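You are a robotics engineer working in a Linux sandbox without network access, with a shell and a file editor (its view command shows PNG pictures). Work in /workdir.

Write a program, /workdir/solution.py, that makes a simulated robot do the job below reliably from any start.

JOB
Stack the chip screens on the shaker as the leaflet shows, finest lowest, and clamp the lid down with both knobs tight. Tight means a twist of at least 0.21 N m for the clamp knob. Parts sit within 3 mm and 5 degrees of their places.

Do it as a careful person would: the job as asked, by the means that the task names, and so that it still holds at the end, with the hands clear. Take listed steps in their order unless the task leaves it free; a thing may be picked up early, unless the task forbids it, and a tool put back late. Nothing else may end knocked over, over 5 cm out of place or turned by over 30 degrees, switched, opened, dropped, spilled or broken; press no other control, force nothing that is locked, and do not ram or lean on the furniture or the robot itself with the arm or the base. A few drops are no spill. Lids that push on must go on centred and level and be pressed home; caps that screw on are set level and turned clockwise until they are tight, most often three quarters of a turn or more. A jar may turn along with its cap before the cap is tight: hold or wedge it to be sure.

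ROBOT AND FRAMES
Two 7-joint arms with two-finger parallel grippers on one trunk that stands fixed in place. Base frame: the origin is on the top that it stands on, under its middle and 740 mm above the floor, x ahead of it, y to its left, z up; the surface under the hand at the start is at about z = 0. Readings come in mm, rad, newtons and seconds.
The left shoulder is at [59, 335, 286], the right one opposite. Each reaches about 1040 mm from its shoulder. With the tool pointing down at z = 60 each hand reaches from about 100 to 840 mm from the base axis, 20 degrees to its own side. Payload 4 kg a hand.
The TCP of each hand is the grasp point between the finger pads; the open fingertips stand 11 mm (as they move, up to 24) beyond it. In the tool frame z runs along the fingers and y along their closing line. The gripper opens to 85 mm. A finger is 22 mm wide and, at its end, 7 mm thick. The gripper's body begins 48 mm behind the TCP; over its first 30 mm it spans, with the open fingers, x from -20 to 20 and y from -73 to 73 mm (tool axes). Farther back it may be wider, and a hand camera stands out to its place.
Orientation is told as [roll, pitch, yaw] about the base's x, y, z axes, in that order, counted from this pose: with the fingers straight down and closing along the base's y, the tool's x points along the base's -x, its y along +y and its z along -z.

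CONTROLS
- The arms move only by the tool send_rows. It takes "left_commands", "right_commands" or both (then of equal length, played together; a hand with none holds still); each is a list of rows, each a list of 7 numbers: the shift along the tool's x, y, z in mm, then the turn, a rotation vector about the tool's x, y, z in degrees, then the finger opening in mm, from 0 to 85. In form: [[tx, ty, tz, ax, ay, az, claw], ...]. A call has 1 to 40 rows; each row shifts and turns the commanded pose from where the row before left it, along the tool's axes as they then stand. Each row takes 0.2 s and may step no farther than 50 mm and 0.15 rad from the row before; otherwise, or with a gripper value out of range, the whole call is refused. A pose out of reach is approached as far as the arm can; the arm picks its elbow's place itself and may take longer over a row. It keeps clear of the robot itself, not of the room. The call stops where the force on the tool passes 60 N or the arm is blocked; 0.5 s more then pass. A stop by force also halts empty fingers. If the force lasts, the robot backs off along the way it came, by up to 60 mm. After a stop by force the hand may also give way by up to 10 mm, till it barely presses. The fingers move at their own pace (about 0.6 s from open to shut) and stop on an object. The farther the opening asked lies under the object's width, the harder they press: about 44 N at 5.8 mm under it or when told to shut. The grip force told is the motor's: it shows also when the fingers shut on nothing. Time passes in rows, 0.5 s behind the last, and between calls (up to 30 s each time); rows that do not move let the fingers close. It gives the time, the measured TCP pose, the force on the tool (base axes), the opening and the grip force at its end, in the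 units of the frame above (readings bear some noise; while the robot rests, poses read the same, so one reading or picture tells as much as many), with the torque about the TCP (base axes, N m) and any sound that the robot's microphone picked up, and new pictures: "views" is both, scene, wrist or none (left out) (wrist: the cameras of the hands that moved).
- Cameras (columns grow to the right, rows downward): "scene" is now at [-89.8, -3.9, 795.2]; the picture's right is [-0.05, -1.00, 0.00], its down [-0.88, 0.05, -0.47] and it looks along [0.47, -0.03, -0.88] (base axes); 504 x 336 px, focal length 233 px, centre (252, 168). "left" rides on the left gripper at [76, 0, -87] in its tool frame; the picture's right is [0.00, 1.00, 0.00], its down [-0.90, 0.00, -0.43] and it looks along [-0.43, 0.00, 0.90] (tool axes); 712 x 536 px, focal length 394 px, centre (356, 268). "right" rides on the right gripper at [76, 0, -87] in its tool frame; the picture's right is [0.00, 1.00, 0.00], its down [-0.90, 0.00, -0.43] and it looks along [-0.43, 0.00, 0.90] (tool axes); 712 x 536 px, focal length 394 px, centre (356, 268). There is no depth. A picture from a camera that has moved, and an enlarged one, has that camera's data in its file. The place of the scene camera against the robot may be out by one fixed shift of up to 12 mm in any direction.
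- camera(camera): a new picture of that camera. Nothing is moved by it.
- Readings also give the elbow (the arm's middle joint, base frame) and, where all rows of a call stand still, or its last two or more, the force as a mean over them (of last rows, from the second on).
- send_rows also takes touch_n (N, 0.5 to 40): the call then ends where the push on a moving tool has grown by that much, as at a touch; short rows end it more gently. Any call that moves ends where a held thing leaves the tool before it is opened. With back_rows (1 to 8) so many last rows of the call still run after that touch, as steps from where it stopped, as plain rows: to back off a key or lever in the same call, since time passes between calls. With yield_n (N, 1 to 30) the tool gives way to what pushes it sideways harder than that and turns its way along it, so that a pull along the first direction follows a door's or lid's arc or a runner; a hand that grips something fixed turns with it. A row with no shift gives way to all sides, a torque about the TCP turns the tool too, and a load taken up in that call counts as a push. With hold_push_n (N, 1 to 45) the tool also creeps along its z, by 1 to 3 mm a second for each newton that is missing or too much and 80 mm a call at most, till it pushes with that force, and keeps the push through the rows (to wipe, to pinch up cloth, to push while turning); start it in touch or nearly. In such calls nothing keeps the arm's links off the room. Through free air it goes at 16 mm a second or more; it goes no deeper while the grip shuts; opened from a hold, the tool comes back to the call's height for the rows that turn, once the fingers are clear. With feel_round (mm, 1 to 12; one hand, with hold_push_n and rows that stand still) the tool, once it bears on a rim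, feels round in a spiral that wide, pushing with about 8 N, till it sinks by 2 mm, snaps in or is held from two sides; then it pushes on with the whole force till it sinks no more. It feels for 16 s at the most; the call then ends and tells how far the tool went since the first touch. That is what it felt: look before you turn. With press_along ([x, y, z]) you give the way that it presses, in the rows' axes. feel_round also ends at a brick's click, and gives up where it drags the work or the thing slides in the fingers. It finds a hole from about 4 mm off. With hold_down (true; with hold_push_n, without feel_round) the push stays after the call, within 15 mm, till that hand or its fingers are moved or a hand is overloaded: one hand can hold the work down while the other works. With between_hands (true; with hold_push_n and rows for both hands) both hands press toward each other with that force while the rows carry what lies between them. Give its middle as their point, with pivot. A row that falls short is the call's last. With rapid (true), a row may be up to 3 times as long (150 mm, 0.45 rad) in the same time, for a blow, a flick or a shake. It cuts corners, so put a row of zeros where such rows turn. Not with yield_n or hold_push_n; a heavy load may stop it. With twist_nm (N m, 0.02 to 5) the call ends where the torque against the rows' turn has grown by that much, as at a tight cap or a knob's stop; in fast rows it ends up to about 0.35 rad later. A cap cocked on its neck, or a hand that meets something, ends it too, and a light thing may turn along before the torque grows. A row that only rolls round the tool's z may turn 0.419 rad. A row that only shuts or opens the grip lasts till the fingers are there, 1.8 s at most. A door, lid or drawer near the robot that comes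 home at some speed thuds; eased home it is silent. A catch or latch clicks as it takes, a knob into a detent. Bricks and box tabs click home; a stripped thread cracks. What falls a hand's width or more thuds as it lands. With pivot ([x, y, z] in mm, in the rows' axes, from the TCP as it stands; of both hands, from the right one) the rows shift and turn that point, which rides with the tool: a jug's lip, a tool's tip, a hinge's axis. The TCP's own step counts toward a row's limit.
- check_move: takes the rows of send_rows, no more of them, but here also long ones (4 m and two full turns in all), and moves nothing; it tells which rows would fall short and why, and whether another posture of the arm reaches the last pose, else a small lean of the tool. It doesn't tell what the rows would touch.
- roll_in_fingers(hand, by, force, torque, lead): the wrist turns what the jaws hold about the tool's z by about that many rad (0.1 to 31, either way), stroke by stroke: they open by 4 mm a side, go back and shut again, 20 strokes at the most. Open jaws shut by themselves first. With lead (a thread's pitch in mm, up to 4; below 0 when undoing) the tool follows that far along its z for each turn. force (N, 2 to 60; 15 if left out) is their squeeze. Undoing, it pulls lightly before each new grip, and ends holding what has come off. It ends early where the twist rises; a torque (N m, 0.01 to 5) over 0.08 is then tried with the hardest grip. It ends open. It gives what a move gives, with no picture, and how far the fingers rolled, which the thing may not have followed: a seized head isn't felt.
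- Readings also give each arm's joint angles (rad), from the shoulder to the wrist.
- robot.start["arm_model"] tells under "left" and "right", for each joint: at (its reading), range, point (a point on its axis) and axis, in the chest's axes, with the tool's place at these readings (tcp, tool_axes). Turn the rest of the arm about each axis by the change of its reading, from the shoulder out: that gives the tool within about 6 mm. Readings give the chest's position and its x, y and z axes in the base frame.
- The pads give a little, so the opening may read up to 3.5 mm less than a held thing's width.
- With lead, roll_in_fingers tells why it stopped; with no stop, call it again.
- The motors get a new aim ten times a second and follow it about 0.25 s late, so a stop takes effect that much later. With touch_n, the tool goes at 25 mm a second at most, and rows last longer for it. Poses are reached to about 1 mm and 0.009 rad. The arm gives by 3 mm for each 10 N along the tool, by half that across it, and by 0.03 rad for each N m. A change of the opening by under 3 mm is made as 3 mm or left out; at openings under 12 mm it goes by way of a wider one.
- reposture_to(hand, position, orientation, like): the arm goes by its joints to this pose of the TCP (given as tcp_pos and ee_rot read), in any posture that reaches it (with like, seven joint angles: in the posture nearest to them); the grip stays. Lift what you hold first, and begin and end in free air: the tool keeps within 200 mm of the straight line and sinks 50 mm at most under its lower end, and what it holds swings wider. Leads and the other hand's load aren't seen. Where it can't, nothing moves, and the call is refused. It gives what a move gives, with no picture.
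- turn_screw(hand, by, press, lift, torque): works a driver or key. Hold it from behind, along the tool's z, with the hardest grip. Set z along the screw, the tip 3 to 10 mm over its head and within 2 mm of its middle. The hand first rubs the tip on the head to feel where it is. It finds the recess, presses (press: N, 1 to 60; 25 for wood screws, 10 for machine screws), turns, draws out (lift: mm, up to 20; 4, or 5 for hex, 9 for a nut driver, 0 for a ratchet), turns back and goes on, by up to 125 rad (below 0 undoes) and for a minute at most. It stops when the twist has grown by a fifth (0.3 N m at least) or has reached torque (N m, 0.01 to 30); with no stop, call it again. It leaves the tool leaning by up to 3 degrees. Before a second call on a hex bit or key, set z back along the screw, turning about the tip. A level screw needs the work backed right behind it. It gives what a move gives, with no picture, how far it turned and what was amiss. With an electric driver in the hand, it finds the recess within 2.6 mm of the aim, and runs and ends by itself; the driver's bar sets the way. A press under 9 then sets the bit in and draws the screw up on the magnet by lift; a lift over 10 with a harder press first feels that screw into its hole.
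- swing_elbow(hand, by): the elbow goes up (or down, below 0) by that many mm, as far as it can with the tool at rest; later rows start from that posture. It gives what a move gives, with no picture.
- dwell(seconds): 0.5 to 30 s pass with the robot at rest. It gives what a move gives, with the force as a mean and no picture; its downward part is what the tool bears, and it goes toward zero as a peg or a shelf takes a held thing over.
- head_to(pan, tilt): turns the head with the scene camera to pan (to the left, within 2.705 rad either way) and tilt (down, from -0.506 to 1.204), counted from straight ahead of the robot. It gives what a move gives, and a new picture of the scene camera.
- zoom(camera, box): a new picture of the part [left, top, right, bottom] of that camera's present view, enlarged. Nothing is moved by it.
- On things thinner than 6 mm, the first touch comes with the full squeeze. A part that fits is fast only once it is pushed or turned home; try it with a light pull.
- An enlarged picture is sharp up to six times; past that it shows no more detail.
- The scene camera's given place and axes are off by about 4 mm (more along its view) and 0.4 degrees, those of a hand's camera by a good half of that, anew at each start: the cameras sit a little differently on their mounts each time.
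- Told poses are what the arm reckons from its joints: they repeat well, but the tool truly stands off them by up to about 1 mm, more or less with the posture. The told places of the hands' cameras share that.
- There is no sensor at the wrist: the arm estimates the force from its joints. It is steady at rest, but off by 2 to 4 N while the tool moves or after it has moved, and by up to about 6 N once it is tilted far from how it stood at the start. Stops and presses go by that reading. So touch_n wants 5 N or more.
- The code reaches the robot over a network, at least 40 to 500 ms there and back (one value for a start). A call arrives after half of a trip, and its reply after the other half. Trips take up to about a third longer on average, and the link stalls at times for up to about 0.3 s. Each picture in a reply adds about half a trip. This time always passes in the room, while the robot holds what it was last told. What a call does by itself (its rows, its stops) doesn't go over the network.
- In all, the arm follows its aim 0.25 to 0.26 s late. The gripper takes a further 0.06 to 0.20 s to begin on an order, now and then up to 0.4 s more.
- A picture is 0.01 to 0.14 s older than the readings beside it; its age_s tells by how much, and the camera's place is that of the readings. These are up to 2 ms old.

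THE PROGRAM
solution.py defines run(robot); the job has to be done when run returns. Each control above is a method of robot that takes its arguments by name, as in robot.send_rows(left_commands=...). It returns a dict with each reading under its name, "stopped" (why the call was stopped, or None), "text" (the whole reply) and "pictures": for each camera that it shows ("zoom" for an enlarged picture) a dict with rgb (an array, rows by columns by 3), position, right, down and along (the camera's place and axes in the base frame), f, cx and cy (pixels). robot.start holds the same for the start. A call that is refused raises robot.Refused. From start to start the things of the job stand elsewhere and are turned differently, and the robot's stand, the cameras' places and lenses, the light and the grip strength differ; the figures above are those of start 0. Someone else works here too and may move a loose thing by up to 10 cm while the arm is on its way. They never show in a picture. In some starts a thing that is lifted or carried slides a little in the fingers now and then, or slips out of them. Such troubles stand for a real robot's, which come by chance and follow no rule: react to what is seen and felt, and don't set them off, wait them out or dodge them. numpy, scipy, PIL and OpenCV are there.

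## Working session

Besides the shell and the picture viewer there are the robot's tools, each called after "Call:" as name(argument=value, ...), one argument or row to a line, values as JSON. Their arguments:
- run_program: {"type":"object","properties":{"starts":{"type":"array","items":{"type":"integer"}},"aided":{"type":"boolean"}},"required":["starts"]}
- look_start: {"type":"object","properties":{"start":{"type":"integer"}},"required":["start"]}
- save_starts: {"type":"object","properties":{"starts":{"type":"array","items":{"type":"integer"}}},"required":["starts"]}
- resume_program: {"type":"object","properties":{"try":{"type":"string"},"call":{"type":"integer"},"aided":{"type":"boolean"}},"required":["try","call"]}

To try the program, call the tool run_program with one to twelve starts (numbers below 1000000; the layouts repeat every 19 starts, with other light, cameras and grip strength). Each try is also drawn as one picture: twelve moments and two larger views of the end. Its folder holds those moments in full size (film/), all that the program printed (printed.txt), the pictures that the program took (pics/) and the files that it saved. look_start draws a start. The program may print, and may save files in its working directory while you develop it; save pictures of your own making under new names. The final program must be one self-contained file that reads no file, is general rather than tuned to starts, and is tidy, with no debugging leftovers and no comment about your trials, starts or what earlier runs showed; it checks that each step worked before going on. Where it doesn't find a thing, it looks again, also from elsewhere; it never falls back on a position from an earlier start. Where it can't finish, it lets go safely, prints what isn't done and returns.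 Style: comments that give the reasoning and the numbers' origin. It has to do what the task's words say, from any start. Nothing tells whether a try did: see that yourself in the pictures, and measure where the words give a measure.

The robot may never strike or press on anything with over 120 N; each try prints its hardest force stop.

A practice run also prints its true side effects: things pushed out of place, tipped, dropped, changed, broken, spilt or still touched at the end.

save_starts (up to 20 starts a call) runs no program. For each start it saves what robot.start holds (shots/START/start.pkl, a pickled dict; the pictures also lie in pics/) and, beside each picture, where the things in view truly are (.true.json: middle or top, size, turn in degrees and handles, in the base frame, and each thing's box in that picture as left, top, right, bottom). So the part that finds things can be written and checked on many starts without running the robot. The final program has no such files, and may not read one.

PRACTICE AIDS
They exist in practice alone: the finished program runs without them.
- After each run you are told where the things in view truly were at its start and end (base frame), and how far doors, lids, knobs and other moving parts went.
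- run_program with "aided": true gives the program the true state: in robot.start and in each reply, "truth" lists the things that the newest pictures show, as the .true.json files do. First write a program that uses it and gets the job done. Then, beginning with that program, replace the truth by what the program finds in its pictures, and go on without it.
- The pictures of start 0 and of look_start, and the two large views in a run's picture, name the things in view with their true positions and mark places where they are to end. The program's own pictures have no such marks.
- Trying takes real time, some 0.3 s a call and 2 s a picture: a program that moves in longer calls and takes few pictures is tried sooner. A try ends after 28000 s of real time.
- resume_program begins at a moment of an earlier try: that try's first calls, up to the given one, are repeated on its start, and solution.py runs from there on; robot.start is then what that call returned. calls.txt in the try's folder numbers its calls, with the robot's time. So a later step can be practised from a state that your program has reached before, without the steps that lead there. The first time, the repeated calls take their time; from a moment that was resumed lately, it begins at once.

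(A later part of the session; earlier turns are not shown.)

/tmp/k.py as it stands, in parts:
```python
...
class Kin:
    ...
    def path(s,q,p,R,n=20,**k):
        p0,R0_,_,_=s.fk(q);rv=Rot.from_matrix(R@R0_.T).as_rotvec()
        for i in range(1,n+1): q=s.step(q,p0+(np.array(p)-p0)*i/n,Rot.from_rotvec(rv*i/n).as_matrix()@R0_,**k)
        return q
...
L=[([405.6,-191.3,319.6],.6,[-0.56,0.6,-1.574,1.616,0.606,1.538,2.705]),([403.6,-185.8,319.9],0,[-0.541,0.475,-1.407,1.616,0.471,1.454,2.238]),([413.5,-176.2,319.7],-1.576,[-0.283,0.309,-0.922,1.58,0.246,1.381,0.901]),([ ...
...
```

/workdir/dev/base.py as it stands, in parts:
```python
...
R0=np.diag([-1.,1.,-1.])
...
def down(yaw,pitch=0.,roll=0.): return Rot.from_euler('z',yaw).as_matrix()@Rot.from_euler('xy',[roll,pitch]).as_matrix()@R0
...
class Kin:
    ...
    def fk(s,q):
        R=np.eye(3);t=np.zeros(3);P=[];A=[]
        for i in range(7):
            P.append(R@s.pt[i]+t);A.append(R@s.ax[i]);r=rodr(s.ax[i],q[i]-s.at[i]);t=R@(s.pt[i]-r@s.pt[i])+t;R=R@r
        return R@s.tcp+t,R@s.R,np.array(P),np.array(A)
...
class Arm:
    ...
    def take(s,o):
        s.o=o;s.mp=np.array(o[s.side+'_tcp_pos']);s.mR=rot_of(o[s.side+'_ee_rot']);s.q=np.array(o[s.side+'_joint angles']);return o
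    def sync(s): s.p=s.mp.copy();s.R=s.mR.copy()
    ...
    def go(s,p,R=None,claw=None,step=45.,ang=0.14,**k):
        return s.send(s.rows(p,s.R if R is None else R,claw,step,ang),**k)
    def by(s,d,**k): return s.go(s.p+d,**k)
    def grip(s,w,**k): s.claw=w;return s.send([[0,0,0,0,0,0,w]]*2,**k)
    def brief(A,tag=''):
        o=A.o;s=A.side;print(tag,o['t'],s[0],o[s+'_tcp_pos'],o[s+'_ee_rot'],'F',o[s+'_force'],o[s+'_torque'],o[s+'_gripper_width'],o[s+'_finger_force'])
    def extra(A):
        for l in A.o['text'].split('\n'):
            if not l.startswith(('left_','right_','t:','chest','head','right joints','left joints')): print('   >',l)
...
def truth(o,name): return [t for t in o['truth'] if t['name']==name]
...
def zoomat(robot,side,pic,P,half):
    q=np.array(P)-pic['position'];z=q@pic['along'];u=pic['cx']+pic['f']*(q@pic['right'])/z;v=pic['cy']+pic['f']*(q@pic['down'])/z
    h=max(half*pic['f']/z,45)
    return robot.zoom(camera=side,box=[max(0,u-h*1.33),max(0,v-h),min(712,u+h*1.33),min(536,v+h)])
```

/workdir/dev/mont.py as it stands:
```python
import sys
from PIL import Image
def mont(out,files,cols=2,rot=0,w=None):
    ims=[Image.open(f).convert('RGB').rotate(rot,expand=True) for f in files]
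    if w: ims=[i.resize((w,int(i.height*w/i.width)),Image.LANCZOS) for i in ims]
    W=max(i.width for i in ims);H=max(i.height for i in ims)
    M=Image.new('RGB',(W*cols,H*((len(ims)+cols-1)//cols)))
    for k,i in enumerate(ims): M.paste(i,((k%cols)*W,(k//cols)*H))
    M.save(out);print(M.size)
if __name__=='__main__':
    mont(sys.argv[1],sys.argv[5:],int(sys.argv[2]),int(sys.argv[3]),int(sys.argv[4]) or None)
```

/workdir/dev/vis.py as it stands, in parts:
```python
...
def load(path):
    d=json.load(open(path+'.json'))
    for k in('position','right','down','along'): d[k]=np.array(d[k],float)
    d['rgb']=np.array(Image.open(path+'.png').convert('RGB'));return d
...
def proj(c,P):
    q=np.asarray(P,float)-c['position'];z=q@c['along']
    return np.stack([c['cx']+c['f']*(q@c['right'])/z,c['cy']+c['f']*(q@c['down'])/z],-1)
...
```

Call:
resume_program(
  try="006_start1",
  call=44,
  aided=true,
)

```text
start 1: the program crashed; ended at 237 s after 63 calls; force stops 0; side effects: none; picture: runs/007_start1/film.png
truly, at the start (base frame, mm): catch pan middle [546.0, 64.0, 18.0], turned 104.0 degrees; blue screen middle [193.0, -586.0, 18.0], turned 29.0 degrees; green screen middle [304.0, 16.0, 18.0], turned -72.0 degrees; yellow screen middle [400.0, -574.0, 18.0], turned -99.0 degrees; red screen middle [207.0, 220.0, 18.0], turned -124.0 degrees; screen lid middle [428.0, -377.0, 15.0], turned 81.0 degrees; clamp bar middle [200.0, -118.0, 6.0], turned 90.0 degrees; nylon washer middle [284.0, -251.0, 3.0], turned -4.0 degrees; nylon washer middle [318.0, -115.0, 3.0], turned 37.0 degrees; clamp knob middle [120.0, -253.0, 10.0], turned -29.0 degrees; clamp knob middle [301.0, -330.0, 10.0], turned -111.0 degrees; leaflet middle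 [634.0, -385.0, 133.0], turned -90.0 degrees
truly, at the end (base frame, mm): catch pan middle [415.0, -186.0, 58.0], turned 105.0 degrees; blue screen middle [415.0, -186.0, 114.0], turned 29.0 degrees; green screen middle [414.0, -186.0, 86.0], turned -72.0 degrees; yellow screen middle [415.0, -185.0, 142.0], turned -98.0 degrees; red screen middle [415.0, -186.0, 170.0], turned -123.0 degrees; screen lid middle [414.0, -186.0, 195.0], turned 81.0 degrees; clamp bar middle [415.0, -185.0, 216.0], turned 90.0 degrees; nylon washer middle [284.0, -251.0, 3.0], turned -4.0 degrees; nylon washer middle [318.0, -115.0, 3.0], turned 37.0 degrees; clamp knob middle [120.0, -253.0, 10.0], turned -29.0 degrees; clamp knob middle [301.0, -330.0, 10.0], turned -111.0 degrees; leaflet middle [634.0, -385.0, 133.0], turned -90.0 degrees
16.7]
    [([416.0, -184.0, 185.0], -123.0, 0, [166.0, 204.0])]
STOP stopped in row 18 (right hand): the force on the tool changed by as much as was asked; the commanded pose now lies on the row's line, as far along as the tool got
down 181.6 r [358.4, -185.0, 191.9] [0.0, 0.0, -1.573] F [0.8, 0.1, 1.2] [-0.16, 0.07, 0.04] 4.0 28.4
    [([416.0, -184.0, 170.0], -123.0, 0, [152.0, 188.0])]
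lid 196.4 r [427.9, -377.6, 38.0] [-0.002, 0.002, -1.571] F [0.4, 1.0, -0.4] [-0.21, 0.0, 0.12] 25.7 31.9
    [([415.0, -186.0, 210.0], 81.0, 0, [195.0, 225.0])]
STOP stopped in row 19 (right hand): the force on the tool changed by as much as was asked; the commanded pose now lies on the row's line, as far along as the tool got
down 205.8 r [414.8, -186.8, 218.0] [0.0, 0.002, -1.572] F [0.5, -0.2, 0.7] [-0.13, -0.07, 0.1] 25.7 31.7
    [([414.0, -186.0, 195.0], 81.0, 0, [180.0, 210.0])]
bar 217.8 r [199.3, -117.6, 26.2] [-0.002, -0.002, -1.571] F [-0.2, 0.5, 2.6] [-0.51, -0.13, 0.02] 26.0 31.8
    [([414.0, -186.0, 256.0], 90.0, 0, [250.0, 262.0])]
STOP stopped in row 30 (right hand): the force on the tool changed by as much as was asked; the commanded pose now lies on the row's line, as far along as the tool got
down 230.0 r [414.8, -185.2, 236.4] [-0.002, -0.004, -1.572] F [0.9, 0.6, -0.1] [-0.38, 0.24, 0.05] 26.0 32.3
    [([415.0, -185.0, 216.0], 90.0, 0, [210.0, 222.0])]
    [([415.0, -185.0, 216.0], 90.0, 0, [210.0, 222.0])]
Traceback (most recent call last):
  File "solution.py", line 83, in run
    R.go([x,y,330]);R.go([x,y,100],down(0 if dy>0 else -0.3),views='wrist');R.go([x,y,25.5],touch_n=10);R.grip(0,views='wrist');R.brief('washer')
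                                                                            ~~~~^^^^^^^^^^^^^^^^^^^^^^^
  File "solution.py", line 49, in go
    return s.send(s.rows(p,s.R if R is None else R,claw,step,ang),**k)
                  ~~~~~~^^^^^^^^^^^^^^^^^^^^^^^^^^^^^^^^^^^^^^^^^
  File "solution.py", line 40, in rows
    q=s.kin.step(q,s.p+d*(i+1),s.R);assert (q>s.kin.rng[:,0]).all() and (q<s.kin.rng[:,1]).all(),(p,q)
                                           ^^^^^^^^^^^^^^^^^^^^^^^^^^^^^^^^^^^^^^^^^^^^^^^^^^^^^
AssertionError: (array([ 318. , -115. ,   25.5]), array([-2.08, -0.56, -2.55,  2.19, -0.59,  0.56,  3.12]))
```

```bash
cd /workdir; head -3 runs/007_start1/printed.txt | cut -c1-600; tail -3 runs/007_start1/calls.txt; cat >> dev/base.py <<'EOF'
def planar(A,p,R):
    k=A.kin;b=k.pt[1];sg=k.ax[0][2]
    w=np.array(p)-R[:,2]*310-b;az=math.atan2(w[1],w[0]);best=None
    for j7 in(-2,0,2):
        q=np.array([az*sg,0.3,0,1.5,0,1.3,j7]);m=np.array([1,1,0,1,1,1,1.])
        for _ in range(60):
            p0,R0_,P,Ax=k.fk(q);J=np.vstack([np.cross(Ax,p0-P).T/300,Ax.T])*m
            e=np.r_[(p-p0)/300,Rot.from_matrix(R@R0_.T).as_rotvec()];d=J.T@np.linalg.solve(J@J.T+1e-4*np.eye(6),e);q=q+d/max(1,np.abs(d).max()/.3)
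        q=(q+np.pi)%(2*np.pi)-np.pi
        if np.abs(e).max()<1e-3 and abs(q[4])<1.5: return q
def repo(A,p,R):
    q=planar(A,np.array(p,float),R);t=A.o['t']
    A.take(A.r.reposture_to(hand=A.side,position=[float(v) for v in p],orientation=[float(v) for v in Rot.from_matrix(R@R0).as_euler('xyz')],like=[float(v) for v in q]));A.sync()
    print('repo',q,A.q,A.mp-p,A.o['t']-t);A.extra()
EOF
cat dev/base.py > solution.py; cat >> solution.py <<'EOF'
def show(o,n): print('   ',[(t['centre'],t['yaw'],t['tilt'],t['foot_top_z']) for t in truth(o,n)])
def run(robot):
    R=Arm(robot,'right');L=Arm(robot,'left');R.claw=45
    S=np.array([415.2,-186.2,0]);H=np.pi/2
    R.go([300,-115,380]);repo(R,[318,-115,380],down(-H))
    for (x,y),dy in [((318,-115),82),((284,-251),-82)]:
        R.go([x,y,330]);R.go([x,y,100],down(0 if dy>0 else -0.3),views='wrist');R.go([x,y,25.5],touch_n=10);R.grip(0,views='wrist');R.brief('washer')
        R.go([x,y,300]);R.go([S[0],S[1]+dy,300],down(-H));R.go([S[0],S[1]+dy,275],views='wrist');show(R.o,'nylon washer')
        zoomat(robot,'right',R.o['pictures']['right'],R.p-[0,0,22],25)
        R.go([S[0],S[1]+dy,240],step=1.5,touch_n=6,views='wrist');R.brief('down');show(R.o,'nylon washer')
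        R.grip(45);R.go([S[0],S[1]+dy,330],views='wrist');show(R.o,'nylon washer')
    x,y=301,-330
    repo(R,[x,y,330],down(-H))
    R.go([x,y,330],claw=55);R.go([x,y,100],down(np.radians(-111)),views='wrist');R.go([x,y,32],touch_n=10);R.grip(0,views='wrist');R.brief('knob')
    R.go([x,y,310]);R.go([S[0],S[1]-82,310],down(-H));R.go([S[0],S[1]-82,283],views='wrist');show(R.o,'clamp knob')
    zoomat(robot,'right',R.o['pictures']['right'],R.p-[0,0,25],30)
    R.go([S[0],S[1]-82,260],step=1,touch_n=6,views='wrist');R.brief('down');show(R.o,'clamp knob');R.extra()
EOF
```

```text
['stopped', 'text', 't', 'left_tcp_pos', 'left_ee_rot', 'left_force', 'left_torque', 'left_gripper_width', 'left_finger_force', 'left_joint angles', 'left_elbow', 'right_tcp_pos', 'right_ee_rot', 'right_force', 'right_torque', 'right_gripper_width', 'right_finger_force', 'right_joint angles', 'right_elbow', "right joints allow a turn about the tool's z of", 'chest position', 'chest axes', 'head pan, tilt', 'truth', 'pictures', 'arm_model']
    [([414.0, -186.0, 127.0], 29.0, 0, [108.0, 146.0])]
STOP stopped in row 17 (right hand): the force on the tool changed by as much as was asked; the commanded pose now lies on the row's line, as far along as the tool got
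105 232.7 s send_rows
106 234.0 s send_rows
107 237.0 s send_rows
```

Call:
resume_program(
  try="007_start1",
  call=107,
  aided=true,
)

```text
start 1: the program crashed; ended at 273 s after 15 calls; force stops 0; side effects: none; picture: runs/008_start1/film.png
truly, at the start (base frame, mm): catch pan middle [546.0, 64.0, 18.0], turned 104.0 degrees; blue screen middle [193.0, -586.0, 18.0], turned 29.0 degrees; green screen middle [304.0, 16.0, 18.0], turned -72.0 degrees; yellow screen middle [400.0, -574.0, 18.0], turned -99.0 degrees; red screen middle [207.0, 220.0, 18.0], turned -124.0 degrees; screen lid middle [428.0, -377.0, 15.0], turned 81.0 degrees; clamp bar middle [200.0, -118.0, 6.0], turned 90.0 degrees; nylon washer middle [284.0, -251.0, 3.0], turned -4.0 degrees; nylon washer middle [318.0, -115.0, 3.0], turned 37.0 degrees; clamp knob middle [120.0, -253.0, 10.0], turned -29.0 degrees; clamp knob middle [301.0, -330.0, 10.0], turned -111.0 degrees; leaflet middle [634.0, -385.0, 133.0], turned -90.0 degrees
truly, at the end (base frame, mm): catch pan middle [415.0, -186.0, 58.0], turned 105.0 degrees; blue screen middle [415.0, -186.0, 114.0], turned 29.0 degrees; green screen middle [414.0, -186.0, 86.0], turned -72.0 degrees; yellow screen middle [415.0, -185.0, 142.0], turned -98.0 degrees; red screen middle [415.0, -186.0, 170.0], turned -123.0 degrees; screen lid middle [414.0, -186.0, 195.0], turned 81.0 degrees; clamp bar middle [415.0, -185.0, 216.0], turned 90.0 degrees; nylon washer middle [284.0, -251.0, 3.0], turned -4.0 degrees; nylon washer middle [415.0, -103.0, 225.0], turned -53.0 degrees; clamp knob middle [120.0, -253.0, 10.0], turned -29.0 degrees; clamp knob middle [301.0, -330.0, 10.0], turned -111.0 degrees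; leaflet middle [634.0, -385.0, 133.0], turned -90.0 degrees
repo [0.69 0.05 0.   1.57 0.   1.52 0.88] [ 0.63  0.06 -0.07  1.57  0.    1.52  0.88] [-0.1  0.6 -0.3] 6.800000000000011
washer 255.0 r [318.9, -115.7, 25.6] [0.004, -0.003, 0.002] F [0.8, 0.7, -0.2] [-0.38, 0.05, 0.05] 23.6 31.7
    [([284.0, -251.0, 3.0], -4.0, 0, [0.0, 6.0]), ([415.0, -104.0, 253.0], -53.0, 0, [250.0, 256.0])]
STOP stopped in row 22 (right hand): the force on the tool changed by as much as was asked; the commanded pose now lies on the row's line, as far along as the tool got
down 266.3 r [416.1, -104.7, 247.7] [0.0, 0.002, -1.576] F [0.3, 0.7, 1.8] [-0.32, 0.0, -0.1] 23.6 31.5
    [([284.0, -251.0, 3.0], -4.0, 0, [0.0, 6.0]), ([416.0, -103.0, 225.0], -53.0, 0, [222.0, 228.0])]
    [([284.0, -251.0, 3.0], -4.0, 0, [0.0, 6.0]), ([415.0, -103.0, 225.0], -53.0, 0, [222.0, 228.0])]
Traceback (most recent call last):
  File "solution.py", line 84, in run
    R.go([x,y,330]);R.go([x,y,100],down(0 if dy>0 else -0.3),views='wrist');R.go([x,y,25.5],touch_n=10);R.grip(0,views='wrist');R.brief('washer')
                                                                            ~~~~^^^^^^^^^^^^^^^^^^^^^^^
  File "solution.py", line 49, in go
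    return s.send(s.rows(p,s.R if R is None else R,claw,step,ang),**k)
                  ~~~~~~^^^^^^^^^^^^^^^^^^^^^^^^^^^^^^^^^^^^^^^^^
  File "solution.py", line 40, in rows
    q=s.kin.step(q,s.p+d*(i+1),s.R);assert (q>s.kin.rng[:,0]).all() and (q<s.kin.rng[:,1]).all(),(p,q)
                                           ^^^^^^^^^^^^^^^^^^^^^^^^^^^^^^^^^^^^^^^^^^^^^^^^^^^^^
AssertionError: (array([ 284. , -251. ,   25.5]), array([ 0.34,  0.53,  0.  ,  2.53, -0.03,  0.08,  2.54]))
```

```bash
cd /workdir; tail -1 runs/008_start1/calls.txt; cat dev/base.py > solution.py; cat >> solution.py <<'EOF'
def show(o,n): print('   ',[(t['centre'],t['yaw'],t['tilt'],t['foot_top_z']) for t in truth(o,n)])
def run(robot):
    R=Arm(robot,'right');L=Arm(robot,'left');R.claw=45
    S=np.array([415.2,-186.2,0]);H=np.pi/2
    x,y=284,-251;dy=-82;T=lambda yaw:down(yaw,0.15);tip=lambda yaw:T(yaw)[:,2]*23.7
    R.go([x,y,100],T(0.2),views='wrist');R.go([x,y,3]-tip(0.2),touch_n=10);R.grip(0,views='wrist');R.brief('washer')
    R.go([x,y,300]);R.go([S[0],S[1]+dy,300],T(-H));R.go([S[0],S[1]+dy,253]-tip(-H),views='wrist');show(R.o,'nylon washer')
    zoomat(robot,'right',R.o['pictures']['right'],R.p-[0,0,22],25)
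    R.by([0,0,-35],step=1.5,touch_n=6,views='wrist');R.brief('down');show(R.o,'nylon washer')
    R.grip(45);R.go([S[0],S[1]+dy,330],views='wrist');show(R.o,'nylon washer')
    x,y=301,-330
    repo(R,[x,y,330],down(-H))
    R.go([x,y,330],claw=55);R.go([x,y,100],down(np.radians(-111)),views='wrist');R.go([x,y,32],touch_n=10);R.grip(0,views='wrist');R.brief('knob')
    R.go([x,y,310]);R.go([S[0],S[1]-82,310],down(-H));R.go([S[0],S[1]-82,283],views='wrist');show(R.o,'clamp knob')
    zoomat(robot,'right',R.o['pictures']['right'],R.p-[0,0,25],30)
    R.go([S[0],S[1]-82,260],step=1,touch_n=6,views='wrist');R.brief('down');show(R.o,'clamp knob');R.extra()
EOF
```

```text
122 273.2 s send_rows
```

Call:
resume_program(
  try="008_start1",
  call=122,
  aided=true,
)

```text
start 1: the program crashed; ended at 280 s after 3 calls; force stops 0; side effects: screen washer0 is still touched; picture: runs/009_start1/film.png
truly, at the start (base frame, mm): catch pan middle [546.0, 64.0, 18.0], turned 104.0 degrees; blue screen middle [193.0, -586.0, 18.0], turned 29.0 degrees; green screen middle [304.0, 16.0, 18.0], turned -72.0 degrees; yellow screen middle [400.0, -574.0, 18.0], turned -99.0 degrees; red screen middle [207.0, 220.0, 18.0], turned -124.0 degrees; screen lid middle [428.0, -377.0, 15.0], turned 81.0 degrees; clamp bar middle [200.0, -118.0, 6.0], turned 90.0 degrees; nylon washer middle [284.0, -251.0, 3.0], turned -4.0 degrees; nylon washer middle [318.0, -115.0, 3.0], turned 37.0 degrees; clamp knob middle [120.0, -253.0, 10.0], turned -29.0 degrees; clamp knob middle [301.0, -330.0, 10.0], turned -111.0 degrees; leaflet middle [634.0, -385.0, 133.0], turned -90.0 degrees
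truly, at the end (base frame, mm): catch pan middle [415.0, -186.0, 58.0], turned 105.0 degrees; blue screen middle [415.0, -186.0, 114.0], turned 29.0 degrees; green screen middle [414.0, -186.0, 86.0], turned -72.0 degrees; yellow screen middle [415.0, -185.0, 142.0], turned -98.0 degrees; red screen middle [415.0, -186.0, 170.0], turned -123.0 degrees; screen lid middle [414.0, -186.0, 195.0], turned 81.0 degrees; clamp bar middle [415.0, -185.0, 216.0], turned 90.0 degrees; nylon washer middle [283.0, -251.0, 3.0], turned -7.0 degrees; nylon washer middle [415.0, -103.0, 225.0], turned -53.0 degrees; clamp knob middle [120.0, -253.0, 10.0], turned -29.0 degrees; clamp knob middle [301.0, -330.0, 10.0], turned -111.0 degrees; leaflet middle [634.0, -385.0, 133.0], turned -90.0 degrees
washer 279.9 r [287.4, -250.7, 27.4] [0.002, 0.153, 0.202] F [0.8, 0.4, 1.4] [-0.14, -0.03, 0.09] 22.3 31.9
Traceback (most recent call last):
  File "solution.py", line 84, in run
    R.go([x,y,300]);R.go([S[0],S[1]+dy,300],T(-H));R.go([S[0],S[1]+dy,253]-tip(-H),views='wrist');show(R.o,'nylon washer')
    ~~~~^^^^^^^^^^^
  File "solution.py", line 49, in go
    return s.send(s.rows(p,s.R if R is None else R,claw,step,ang),**k)
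                  ~~~~~~^^^^^^^^^^^^^^^^^^^^^^^^^^^^^^^^^^^^^^^^^
  File "solution.py", line 40, in rows
    q=s.kin.step(q,s.p+d*(i+1),s.R);assert (q>s.kin.rng[:,0]).all() and (q<s.kin.rng[:,1]).all(),(p,q)
                                           ^^^^^^^^^^^^^^^^^^^^^^^^^^^^^^^^^^^^^^^^^^^^^^^^^^^^^
AssertionError: (array([ 284., -251.,  300.]), array([-0.18, -0.02, -0.48,  1.92, -0.03,  1.4 ,  3.05]))
```

```bash
cd /workdir; python3 - <<'EOF'
s=open('solution.py').read()
s=s.replace("    R.go([x,y,100],T(0.2),views='wrist');R.go([x,y,3]-tip(0.2),touch_n=10);R.grip(0,views='wrist');R.brief('washer')\n    R.go([x,y,300]);","    R.claw=0;R.go([x,y,60]);R.go([x,y,300],T(-H));")
open('solution.py','w').write(s)
EOF
```

```text
(no output)
```

Call:
resume_program(
  try="009_start1",
  call=125,
  aided=true,
)

```text
start 1: the program ran to its end; ended at 314 s after 18 calls; force stops 0; side effects: screen knob1 is still touched; picture: runs/010_start1/film.png
truly, at the start (base frame, mm): catch pan middle [546.0, 64.0, 18.0], turned 104.0 degrees; blue screen middle [193.0, -586.0, 18.0], turned 29.0 degrees; green screen middle [304.0, 16.0, 18.0], turned -72.0 degrees; yellow screen middle [400.0, -574.0, 18.0], turned -99.0 degrees; red screen middle [207.0, 220.0, 18.0], turned -124.0 degrees; screen lid middle [428.0, -377.0, 15.0], turned 81.0 degrees; clamp bar middle [200.0, -118.0, 6.0], turned 90.0 degrees; nylon washer middle [284.0, -251.0, 3.0], turned -4.0 degrees; nylon washer middle [318.0, -115.0, 3.0], turned 37.0 degrees; clamp knob middle [120.0, -253.0, 10.0], turned -29.0 degrees; clamp knob middle [301.0, -330.0, 10.0], turned -111.0 degrees; leaflet middle [634.0, -385.0, 133.0], turned -90.0 degrees
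truly, at the end (base frame, mm): catch pan middle [415.0, -186.0, 58.0], turned 105.0 degrees; blue screen middle [415.0, -186.0, 114.0], turned 29.0 degrees; green screen middle [414.0, -186.0, 86.0], turned -72.0 degrees; yellow screen middle [415.0, -185.0, 142.0], turned -98.0 degrees; red screen middle [415.0, -186.0, 170.0], turned -123.0 degrees; screen lid middle [414.0, -186.0, 195.0], turned 81.0 degrees; clamp bar middle [415.0, -185.0, 216.0], turned 90.0 degrees; nylon washer middle [415.0, -267.0, 225.0], turned -109.0 degrees; nylon washer middle [415.0, -103.0, 225.0], turned -53.0 degrees; clamp knob middle [120.0, -253.0, 10.0], turned -29.0 degrees; clamp knob middle [415.0, -267.0, 245.0], turned -90.0 degrees; leaflet middle [634.0, -385.0, 133.0], turned -90.0 degrees
    [([415.0, -266.0, 252.0], -109.0, 0, [249.0, 255.0]), ([415.0, -103.0, 225.0], -53.0, 0, [222.0, 228.0])]
STOP stopped in row 22 (right hand): the force on the tool changed by as much as was asked; the commanded pose now lies on the row's line, as far along as the tool got
down 291.6 r [415.0, -271.3, 249.3] [0.001, 0.148, -1.571] F [0.2, 0.3, 0.9] [-0.17, -0.04, -0.04] 22.3 31.8
    [([415.0, -266.0, 225.0], -109.0, 0, [222.0, 228.0]), ([415.0, -103.0, 225.0], -53.0, 0, [222.0, 228.0])]
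    [([415.0, -267.0, 225.0], -109.0, 0, [222.0, 228.0]), ([415.0, -103.0, 225.0], -53.0, 0, [222.0, 228.0])]
repo [-0.01 -0.16  0.    1.93  0.    1.37  1.58] [ 0.01 -0.17  0.01  1.93 -0.    1.37  1.58] [-0.7  0.5  0.2] 1.6999999999999886
knob 303.5 r [299.6, -331.8, 32.7] [0.0, -0.011, -1.942] F [1.7, 0.7, -0.1] [-0.36, 0.24, -0.08] 32.9 31.8
    [([120.0, -253.0, 10.0], -29.0, 0, [0.0, 20.0]), ([416.0, -267.0, 260.0], -90.0, 1, [250.0, 270.0])]
STOP stopped in row 19 (right hand): the force on the tool changed by as much as was asked; the commanded pose now lies on the row's line, as far along as the tool got
down 313.9 r [415.2, -269.3, 267.8] [-0.005, -0.002, -1.576] F [1.1, 0.8, -0.3] [-0.33, 0.18, 0.04] 32.9 31.7
    [([120.0, -253.0, 10.0], -29.0, 0, [0.0, 20.0]), ([415.0, -267.0, 245.0], -90.0, 0, [235.0, 255.0])]
   > stopped in row 19 (right hand): the force on the tool changed by as much as was asked; the commanded pose now lies on the row's line, as far along as the tool got
```

```bash
cd /workdir; tail -1 runs/010_start1/calls.txt; cat dev/base.py > solution.py; cat >> solution.py <<'EOF'
def show(o,n): print('   ',[(t['centre'],t['yaw'],t['tilt'],t['foot_top_z']) for t in truth(o,n)][1:])
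def run(robot):
    R=Arm(robot,'right');L=Arm(robot,'left');R.claw=0
    for i in range(6):
        R.take(robot.roll_in_fingers(hand='right',by=6.28 if i<2 else 12.56,force=15,torque=0.3,lead=1.25));R.brief('roll');R.extra();show(robot.camera(camera='right'),'clamp knob');print(R.q)
        if i==0: print([k for k in R.o])
EOF
ls runs/010_start1/pics/*.png runs/008_start1/pics/*zoom.png | xargs -n1 basename | tr '\n' ' '
```

```text
143 313.9 s send_rows
150_zoom.png 161_right.png 166_right.png 167_zoom.png 168_right.png 170_right.png 173_right.png 176_right.png 179_right.png 180_zoom.png 181_right.png 
```

Call:
resume_program(
  try="010_start1",
  call=143,
  aided=true,
)

```text
start 1: the program ran to its end; ended at 559 s after 12 calls; force stops 0; side effects: none; picture: runs/011_start1/film.png
truly, at the start (base frame, mm): catch pan middle [546.0, 64.0, 18.0], turned 104.0 degrees; blue screen middle [193.0, -586.0, 18.0], turned 29.0 degrees; green screen middle [304.0, 16.0, 18.0], turned -72.0 degrees; yellow screen middle [400.0, -574.0, 18.0], turned -99.0 degrees; red screen middle [207.0, 220.0, 18.0], turned -124.0 degrees; screen lid middle [428.0, -377.0, 15.0], turned 81.0 degrees; clamp bar middle [200.0, -118.0, 6.0], turned 90.0 degrees; nylon washer middle [284.0, -251.0, 3.0], turned -4.0 degrees; nylon washer middle [318.0, -115.0, 3.0], turned 37.0 degrees; clamp knob middle [120.0, -253.0, 10.0], turned -29.0 degrees; clamp knob middle [301.0, -330.0, 10.0], turned -111.0 degrees; leaflet middle [634.0, -385.0, 133.0], turned -90.0 degrees
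truly, at the end (base frame, mm): catch pan middle [415.0, -186.0, 58.0], turned 105.0 degrees; blue screen middle [415.0, -186.0, 114.0], turned 29.0 degrees; green screen middle [414.0, -186.0, 86.0], turned -72.0 degrees; yellow screen middle [415.0, -185.0, 142.0], turned -98.0 degrees; red screen middle [415.0, -186.0, 170.0], turned -123.0 degrees; screen lid middle [414.0, -186.0, 195.0], turned 81.0 degrees; clamp bar middle [415.0, -185.0, 223.0], turned 91.0 degrees; nylon washer middle [415.0, -267.0, 222.0], turned -111.0 degrees; nylon washer middle [415.0, -104.0, 242.0], turned -52.0 degrees; clamp knob middle [120.0, -253.0, 10.0], turned -29.0 degrees; clamp knob middle [415.0, -267.0, 236.0], turned -178.0 degrees; leaflet middle [634.0, -385.0, 133.0], turned -90.0 degrees
roll 336.4 r [415.3, -267.7, 266.6] [0.009, 0.004, 1.571] F [0.6, -0.1, 0.5] [-0.18, 0.02, -0.05] 48.7 0.1
   > fingers rolled: 6.283
   > strokes: 3
    [([415.0, -267.0, 244.0], -89.0, 0, [234.0, 254.0])]
[ 0.35  0.17  0.21  1.8  -0.04  1.18 -1.7 ]
['stopped', 'text', 't', 'left_tcp_pos', 'left_ee_rot', 'left_force', 'left_mean force', 'left_torque', 'left_gripper_width', 'left_finger_force', 'left_joint angles', 'left_elbow', 'right_tcp_pos', 'right_ee_rot', 'right_force', 'right_mean force', 'right_torque', 'right_gripper_width', 'right_finger_force', 'right_joint angles', 'right_elbow', 'chest position', 'chest axes', 'head pan, tilt', 'fingers rolled', 'strokes', 'truth', 'pictures']
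roll 369.3 r [415.3, -267.8, 265.5] [0.014, 0.003, 1.572] F [0.1, 0.6, 0.2] [-0.25, -0.16, -0.05] 48.7 0.0
   > fingers rolled: 6.283
   > strokes: 3
    [([415.0, -267.0, 243.0], -88.0, 0, [233.0, 253.0])]
[ 0.32  0.18  0.18  1.8  -0.03  1.18 -1.7 ]
roll 429.1 r [415.7, -268.0, 261.9] [0.03, 0.009, 1.576] F [1.4, 0.6, 1.1] [-0.17, 0.1, -0.13] 48.7 0.2
   > fingers rolled: 12.566
   > strokes: 5
    [([415.0, -267.0, 240.0], -87.0, 0, [230.0, 250.0])]
[ 0.3   0.2   0.15  1.79 -0.03  1.19 -1.7 ]
roll 488.9 r [416.0, -268.2, 259.9] [0.048, 0.0, 1.583] F [0.7, 0.5, 0.8] [-0.08, -0.17, 0.02] 48.7 0.0
   > fingers rolled: 12.566
   > strokes: 5
    [([415.0, -267.0, 238.0], -85.0, 0, [228.0, 248.0])]
[ 0.29  0.21  0.15  1.78 -0.04  1.2  -1.68]
roll 546.4 r [416.0, -268.2, 257.2] [-0.009, -0.042, -2.904] F [0.2, 0.4, 0.8] [-0.21, -0.09, -0.01] 49.3 0.1
   > fingers rolled: 8.395
   > strokes: 5
   > stopped: the twist at the wrist rose to the torque asked for
    [([415.0, -267.0, 236.0], 179.0, 0, [226.0, 246.0])]
[ 0.09  0.21 -0.09  1.78  0.01  1.18  0.05]
roll 559.0 r [415.7, -268.2, 257.1] [0.002, -0.037, 3.093] F [1.0, 1.1, 0.5] [-0.29, 0.04, 0.02] 47.7 0.1
   > fingers rolled: 0.14
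   > strokes: 2
   > stopped: the twist at the wrist rose to the torque asked for
    [([415.0, -267.0, 236.0], -178.0, 0, [226.0, 246.0])]
[ 0.12  0.21 -0.05  1.79  0.01  1.18 -0.22]
```

```bash
cd /workdir; P=runs/010_start1/pics; python3 dev/mont.py pics/a.png 3 0 600 $P/150_zoom.png $P/166_right.png $P/167_zoom.png $P/179_right.png $P/180_zoom.png $(ls runs/011_start1/pics/*right.png | tail -1); ls runs/007_start1/pics/*right.png | xargs -n1 basename | tr '\n' ' '
```

```text
059_right.png 072_right.png 076_right.png 088_right.png 092_right.png 104_right.png 108_right.png 112_right.png 114_right.png 118_right.png 121_right.png 124_right.png 126_right.png 131_right.png 132_right.png 134_right.png 136_right.png Traceback (most recent call last):
  File "/workdir/dev/mont.py", line 11, in <module>
    mont(sys.argv[1],sys.argv[5:],int(sys.argv[2]),int(sys.argv[3]),int(sys.argv[4]) or None)
    ~~~~^^^^^^^^^^^^^^^^^^^^^^^^^^^^^^^^^^^^^^^^^^^^^^^^^^^^^^^^^^^^^^^^^^^^^^^^^^^^^^^^^^^^^
  File "/workdir/dev/mont.py", line 4, in mont
    ims=[Image.open(f).convert('RGB').rotate(rot,expand=True) for f in files]
         ~~~~~~~~~~^^^
    fp = builtins.open(filename, "rb")
FileNotFoundError: [Errno 2] No such file or directory: 'runs/010_start1/pics/150_zoom.png'
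```

View /workdir/pics/a.png

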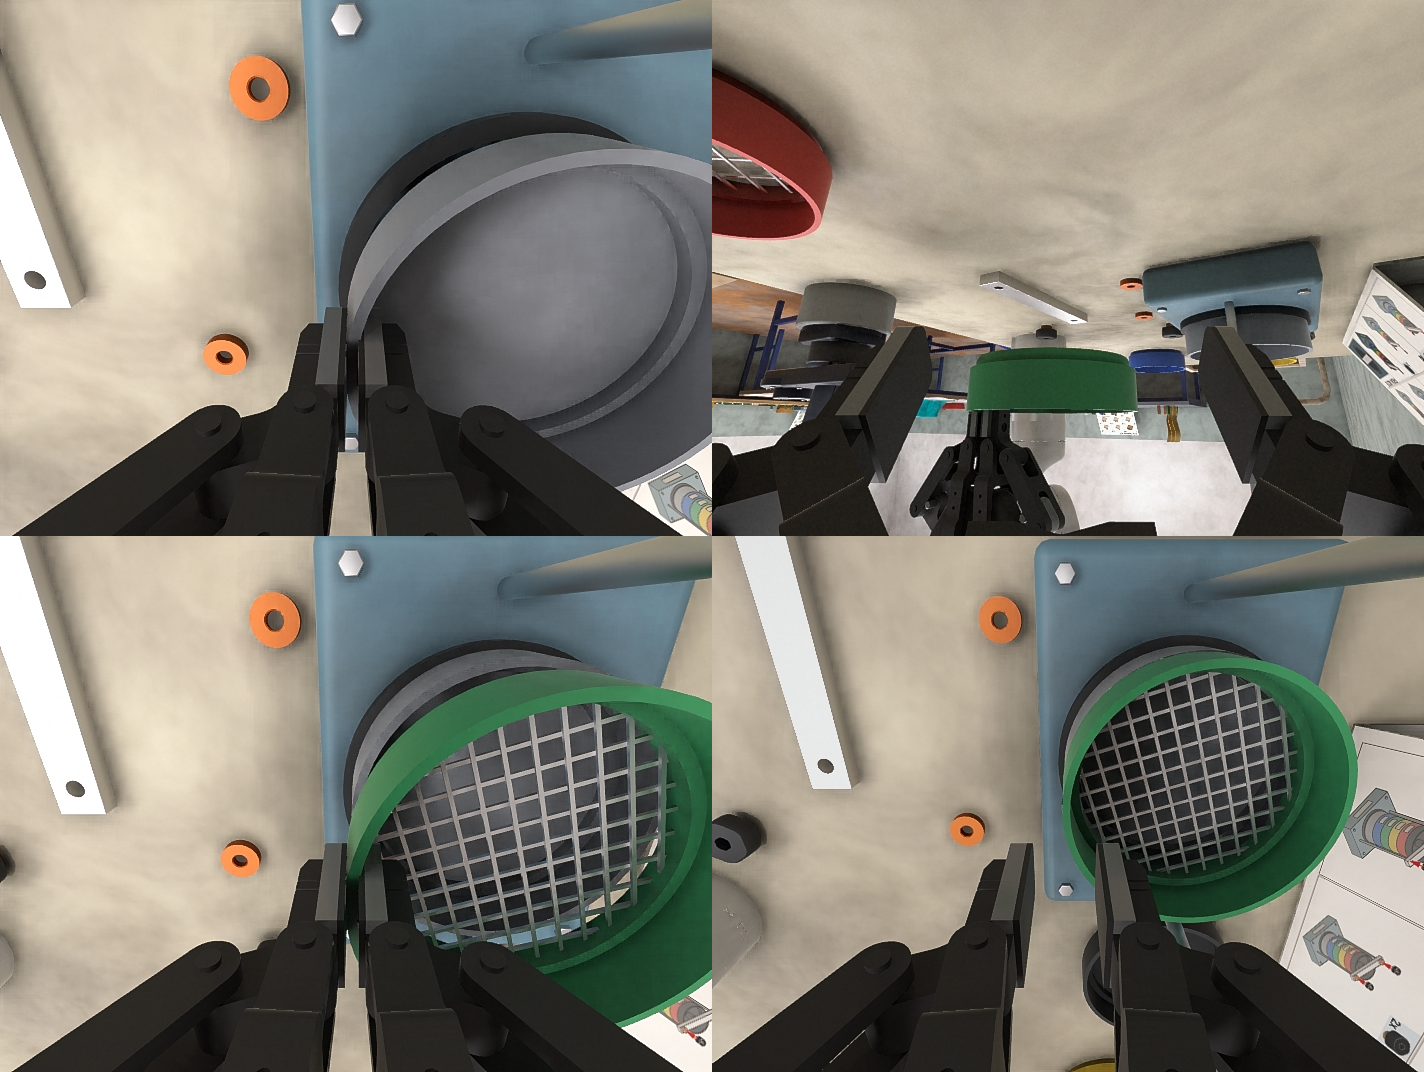

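```bash
cd /workdir; P=runs/010_start1/pics; Q=runs/007_start1/pics; python3 dev/mont.py pics/a.png 3 0 560 runs/008_start1/pics/150_zoom.png $P/166_right.png $P/179_right.png $P/180_zoom.png $(ls runs/011_start1/pics/*right.png | tail -1) $Q/118_right.png $Q/121_right.png $Q/131_right.png $P/170_right.png
```

```text
(1680, 1263)
```

View /workdir/pics/a.png

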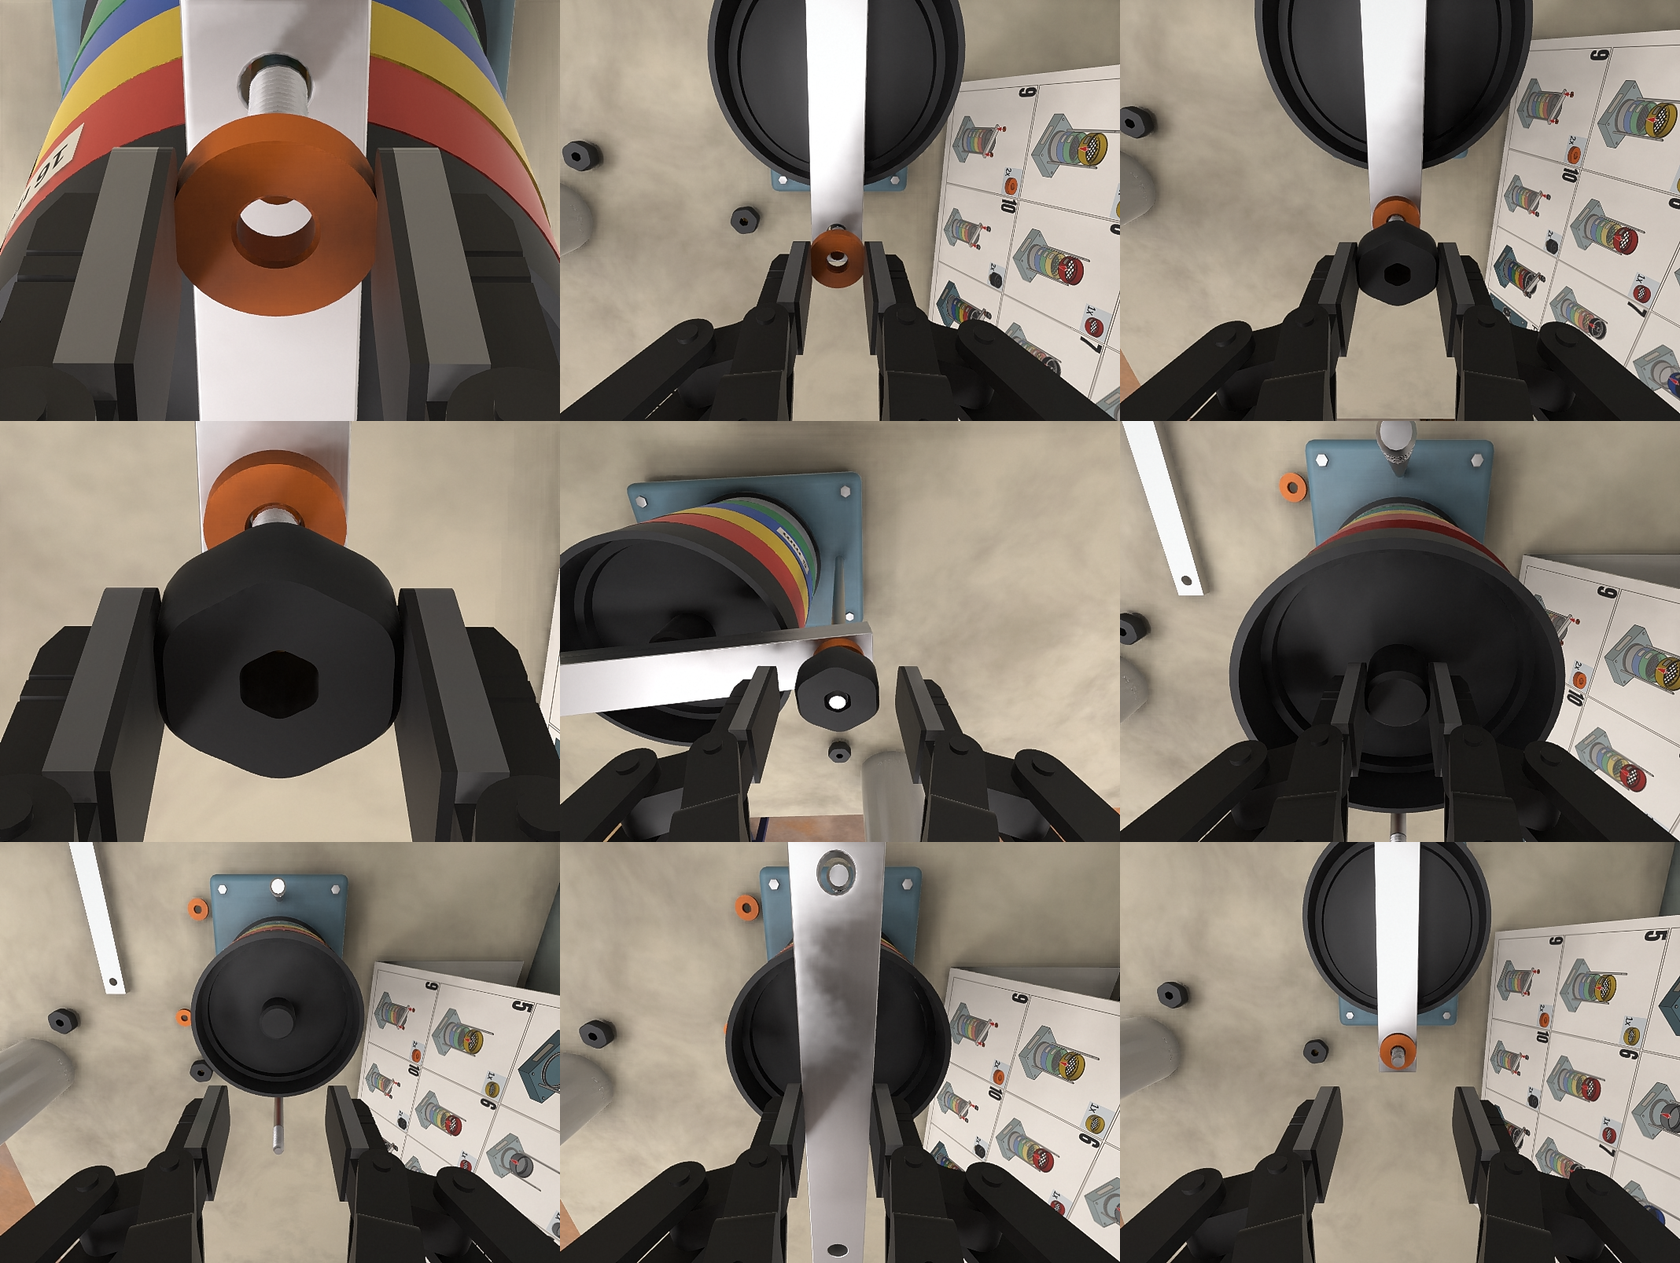

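```bash
cd /workdir; cat dev/base.py > solution.py; cat >> solution.py <<'EOF'
def run(robot):
    R=Arm(robot,'right');L=Arm(robot,'left');H=np.pi/2
    repo(L,[380,300,400],down(-H))
    L.go([380,260,250],down(-H,-1.0));print(L.q,L.o['left_elbow'])
    repo(R,[380,-60,330],down(-H));R.go([300,-40,200],claw=0);robot.camera(camera='left');robot.camera(camera='right');R.brief()
    R.grip(40);robot.camera(camera='left');robot.camera(camera='right');R.grip(85);robot.camera(camera='left');robot.camera(camera='right');R.brief()
    R.go([300,-40,200],down(0),claw=30);robot.camera(camera='left');R.brief()
    R.go([300,-40,330],down(-H),claw=85);R.go([400,-400,400])
    L.go([330,260,250],down(-2.4,-0.9),views='wrist');print(L.q)
    L.go([380,300,400],down(-H))
    R.go([300,-40,330],down(-2.0));R.go([280,-20,250],down(-3.0,-0.6),views='wrist');print(R.q)
    R.go([300,-40,330],down(-H));R.go([301,-330,330]);R.go([301,-330,100],down(-H),views='wrist');p=R.o['pictures']['right'];zoomat(robot,'right',p,[301,-330,10],25);zoomat(robot,'right',p,[284,-251,3],20)
    R.go([301,-330,330]);R.go([250,-500,200],down(-H,-0.5));R.go([250,-480,60],down(-H,-0.8),views='wrist');p=R.o['pictures']['right'];print(R.q)
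    R.go([250,-500,200],down(-H,-0.5));R.go([300,-500,330],down(0));R.go([300,-480,150],down(0.8,-0.3));R.go([280,-430,60],down(1.2,-0.8),views='wrist');p=R.o['pictures']['right'];zoomat(robot,'right',p,[301,-330,10],25)
EOF
python3 - <<'EOF'
s=open('/workdir/solution.py').read()
s=s.replace("R.go([300,-500,330],down(0));R.go([300,-480,150],down(0.8,-0.3));R.go([280,-430,60],down(1.2,-0.8),views='wrist');p=R.o['pictures']['right'];zoomat(robot,'right',p,[301,-330,10],25)","R.go([300,-500,360],down(-H));repo(R,[300,-480,360],down(1.4));R.go([300,-460,150],down(1.4,-0.3));R.go([290,-400,70],down(1.4,-0.7),views='wrist');p=R.o['pictures']['right'];zoomat(robot,'right',p,[301,-330,10],25)")
open('/workdir/solution.py','w').write(s)
EOF
```

```text
(no output)
```

Call:
run_program(
  starts=[1],
)

```text
start 1: the program crashed; ended at 57 s after 27 calls; force stops 0; side effects: none; picture: runs/012_start1/film.png
truly, at the start (base frame, mm): catch pan middle [546.0, 64.0, 18.0], turned 104.0 degrees; blue screen middle [193.0, -586.0, 18.0], turned 29.0 degrees; green screen middle [304.0, 16.0, 18.0], turned -72.0 degrees; yellow screen middle [400.0, -574.0, 18.0], turned -99.0 degrees; red screen middle [207.0, 220.0, 18.0], turned -124.0 degrees; screen lid middle [428.0, -377.0, 15.0], turned 81.0 degrees; clamp bar middle [200.0, -118.0, 6.0], turned 90.0 degrees; nylon washer middle [284.0, -251.0, 3.0], turned -4.0 degrees; nylon washer middle [318.0, -115.0, 3.0], turned 37.0 degrees; clamp knob middle [120.0, -253.0, 10.0], turned -29.0 degrees; clamp knob middle [301.0, -330.0, 10.0], turned -111.0 degrees; leaflet middle [634.0, -385.0, 133.0], turned -90.0 degrees
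truly, at the end (base frame, mm): catch pan middle [546.0, 64.0, 18.0], turned 104.0 degrees; blue screen middle [193.0, -586.0, 18.0], turned 29.0 degrees; green screen middle [304.0, 16.0, 18.0], turned -72.0 degrees; yellow screen middle [400.0, -574.0, 18.0], turned -99.0 degrees; red screen middle [207.0, 220.0, 18.0], turned -124.0 degrees; screen lid middle [428.0, -377.0, 15.0], turned 81.0 degrees; clamp bar middle [200.0, -118.0, 6.0], turned 90.0 degrees; nylon washer middle [284.0, -251.0, 3.0], turned -4.0 degrees; nylon washer middle [318.0, -115.0, 3.0], turned 37.0 degrees; clamp knob middle [120.0, -253.0, 10.0], turned -29.0 degrees; clamp knob middle [301.0, -330.0, 10.0], turned -111.0 degrees; leaflet middle [634.0, -385.0, 133.0], turned -90.0 degrees
repo [ 0.09  0.02  0.    1.54 -0.    1.58 -1.66] [ 0.19  0.01  0.1   1.55 -0.    1.58 -1.66] [ 0.3 -0.4  0.5] 12.5
[-0.39  0.45  0.2   2.05 -0.85  1.48 -0.5 ] [228.0, 404.9, 664.2]
repo [0.7  0.26 0.   1.48 0.   1.4  0.87] [ 0.66  0.26 -0.05  1.48  0.01  1.4   0.86] [-0.1  0.   0. ] 20.3
 21.8 r [300.1, -40.4, 199.9] [-0.002, 0.0, -1.571] F [1.9, 1.6, -0.1] [-0.35, 0.13, 0.1] 0.0 26.0
 25.4 r [300.3, -40.5, 199.8] [-0.004, 0.002, -1.571] F [1.3, 1.3, -0.2] [-0.34, 0.06, 0.06] 85.2 0.1
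 28.8 r [300.4, -40.4, 199.9] [0.002, 0.0, 0.001] F [0.0, 0.4, -0.7] [-0.21, -0.2, -0.02] 29.4 0.0
[-0.18  0.55  0.04  1.73 -0.42  1.69 -0.38]
[ 0.71  0.58  0.01  1.43 -0.3   1.66 -0.51]
Traceback (most recent call last):
  File "solution.py", line 90, in run
    R.go([301,-330,330]);R.go([250,-500,200],down(-H,-0.5));R.go([250,-480,60],down(-H,-0.8),views='wrist');p=R.o['pictures']['right'];print(R.q)
                                                            ~~~~^^^^^^^^^^^^^^^^^^^^^^^^^^^^^^^^^^^^^^^^^^^
  File "solution.py", line 49, in go
    return s.send(s.rows(p,s.R if R is None else R,claw,step,ang),**k)
                  ~~~~~~^^^^^^^^^^^^^^^^^^^^^^^^^^^^^^^^^^^^^^^^^
  File "solution.py", line 40, in rows
    q=s.kin.step(q,s.p+d*(i+1),s.R);assert (q>s.kin.rng[:,0]).all() and (q<s.kin.rng[:,1]).all(),(p,q)
                                           ^^^^^^^^^^^^^^^^^^^^^^^^^^^^^^^^^^^^^^^^^^^^^^^^^^^^^
AssertionError: (array([ 250., -480.,   60.]), array([0.16, 0.11, 0.16, 2.56, 0.94, 0.72, 0.77]))
```

```bash
cd /workdir; ls runs; ls runs/012_start1/pics/*.png | xargs -n1 basename | tr '\n' ' '
```

```text
002_start1
003_start1
004_start1
005_start1
006_start1
007_start1
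008_start1
009_start1
010_start1
011_start1
012_start1
000_left.png 000_right.png 000_scene.png 007_left.png 008_right.png 010_left.png 011_right.png 014_left.png 015_right.png 017_left.png 021_left.png 026_right.png 030_right.png 031_zoom.png 032_zoom.png 
```

```bash
cd /workdir; cat > /tmp/g.py <<'EOF'
import sys;sys.path.insert(0,'/workdir/dev')
from vis import *
from base import down
P='runs/012_start1/pics/'
def grid(c,O,A,B,ar,br,out,s=2.0,step=20):
    a=np.arange(*ar,1/s);b=np.arange(*br,1/s);X=O+a[None,:,None]*A+b[:,None,None]*B
    uv=(proj(c,X)-.5).astype(np.float32);im=cv2.remap(c['rgb'],uv[...,0],uv[...,1],cv2.INTER_CUBIC)
    im=(255*(im/255)**.6).astype(np.uint8)
    for v in range(ar[0],ar[1],step):
        x=int((v-ar[0])*s);im[::4,x]=(255,0,0);cv2.putText(im,str(v),(x,10),0,.3,(255,255,0))
    for v in range(br[0],br[1],step):
        y=int((v-br[0])*s);im[y,::4]=(255,0,0);cv2.putText(im,str(v),(0,y+8),0,.3,(255,255,0))
    Image.fromarray(im).save(out)
O=np.array([300.3,-40.4,199.9])
for n,yaw,o in(('007_left',-np.pi/2,0),('014_left',-np.pi/2,1),('017_left',0,2)):
    R=down(yaw);grid(load(P+n),O,R[:,1] if yaw else R[:,0],R[:,2],(-120,120),(-240,40),f'/tmp/g{o}.png')
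EOF
python3 /tmp/g.py; P=runs/012_start1/pics; python3 dev/mont.py pics/a.png 3 0 0 /tmp/g0.png /tmp/g1.png /tmp/g2.png;  python3 dev/mont.py pics/b.png 2 0 0 $P/021_left.png $P/026_right.png
```

```text
(1440, 560)
(1424, 536)
```

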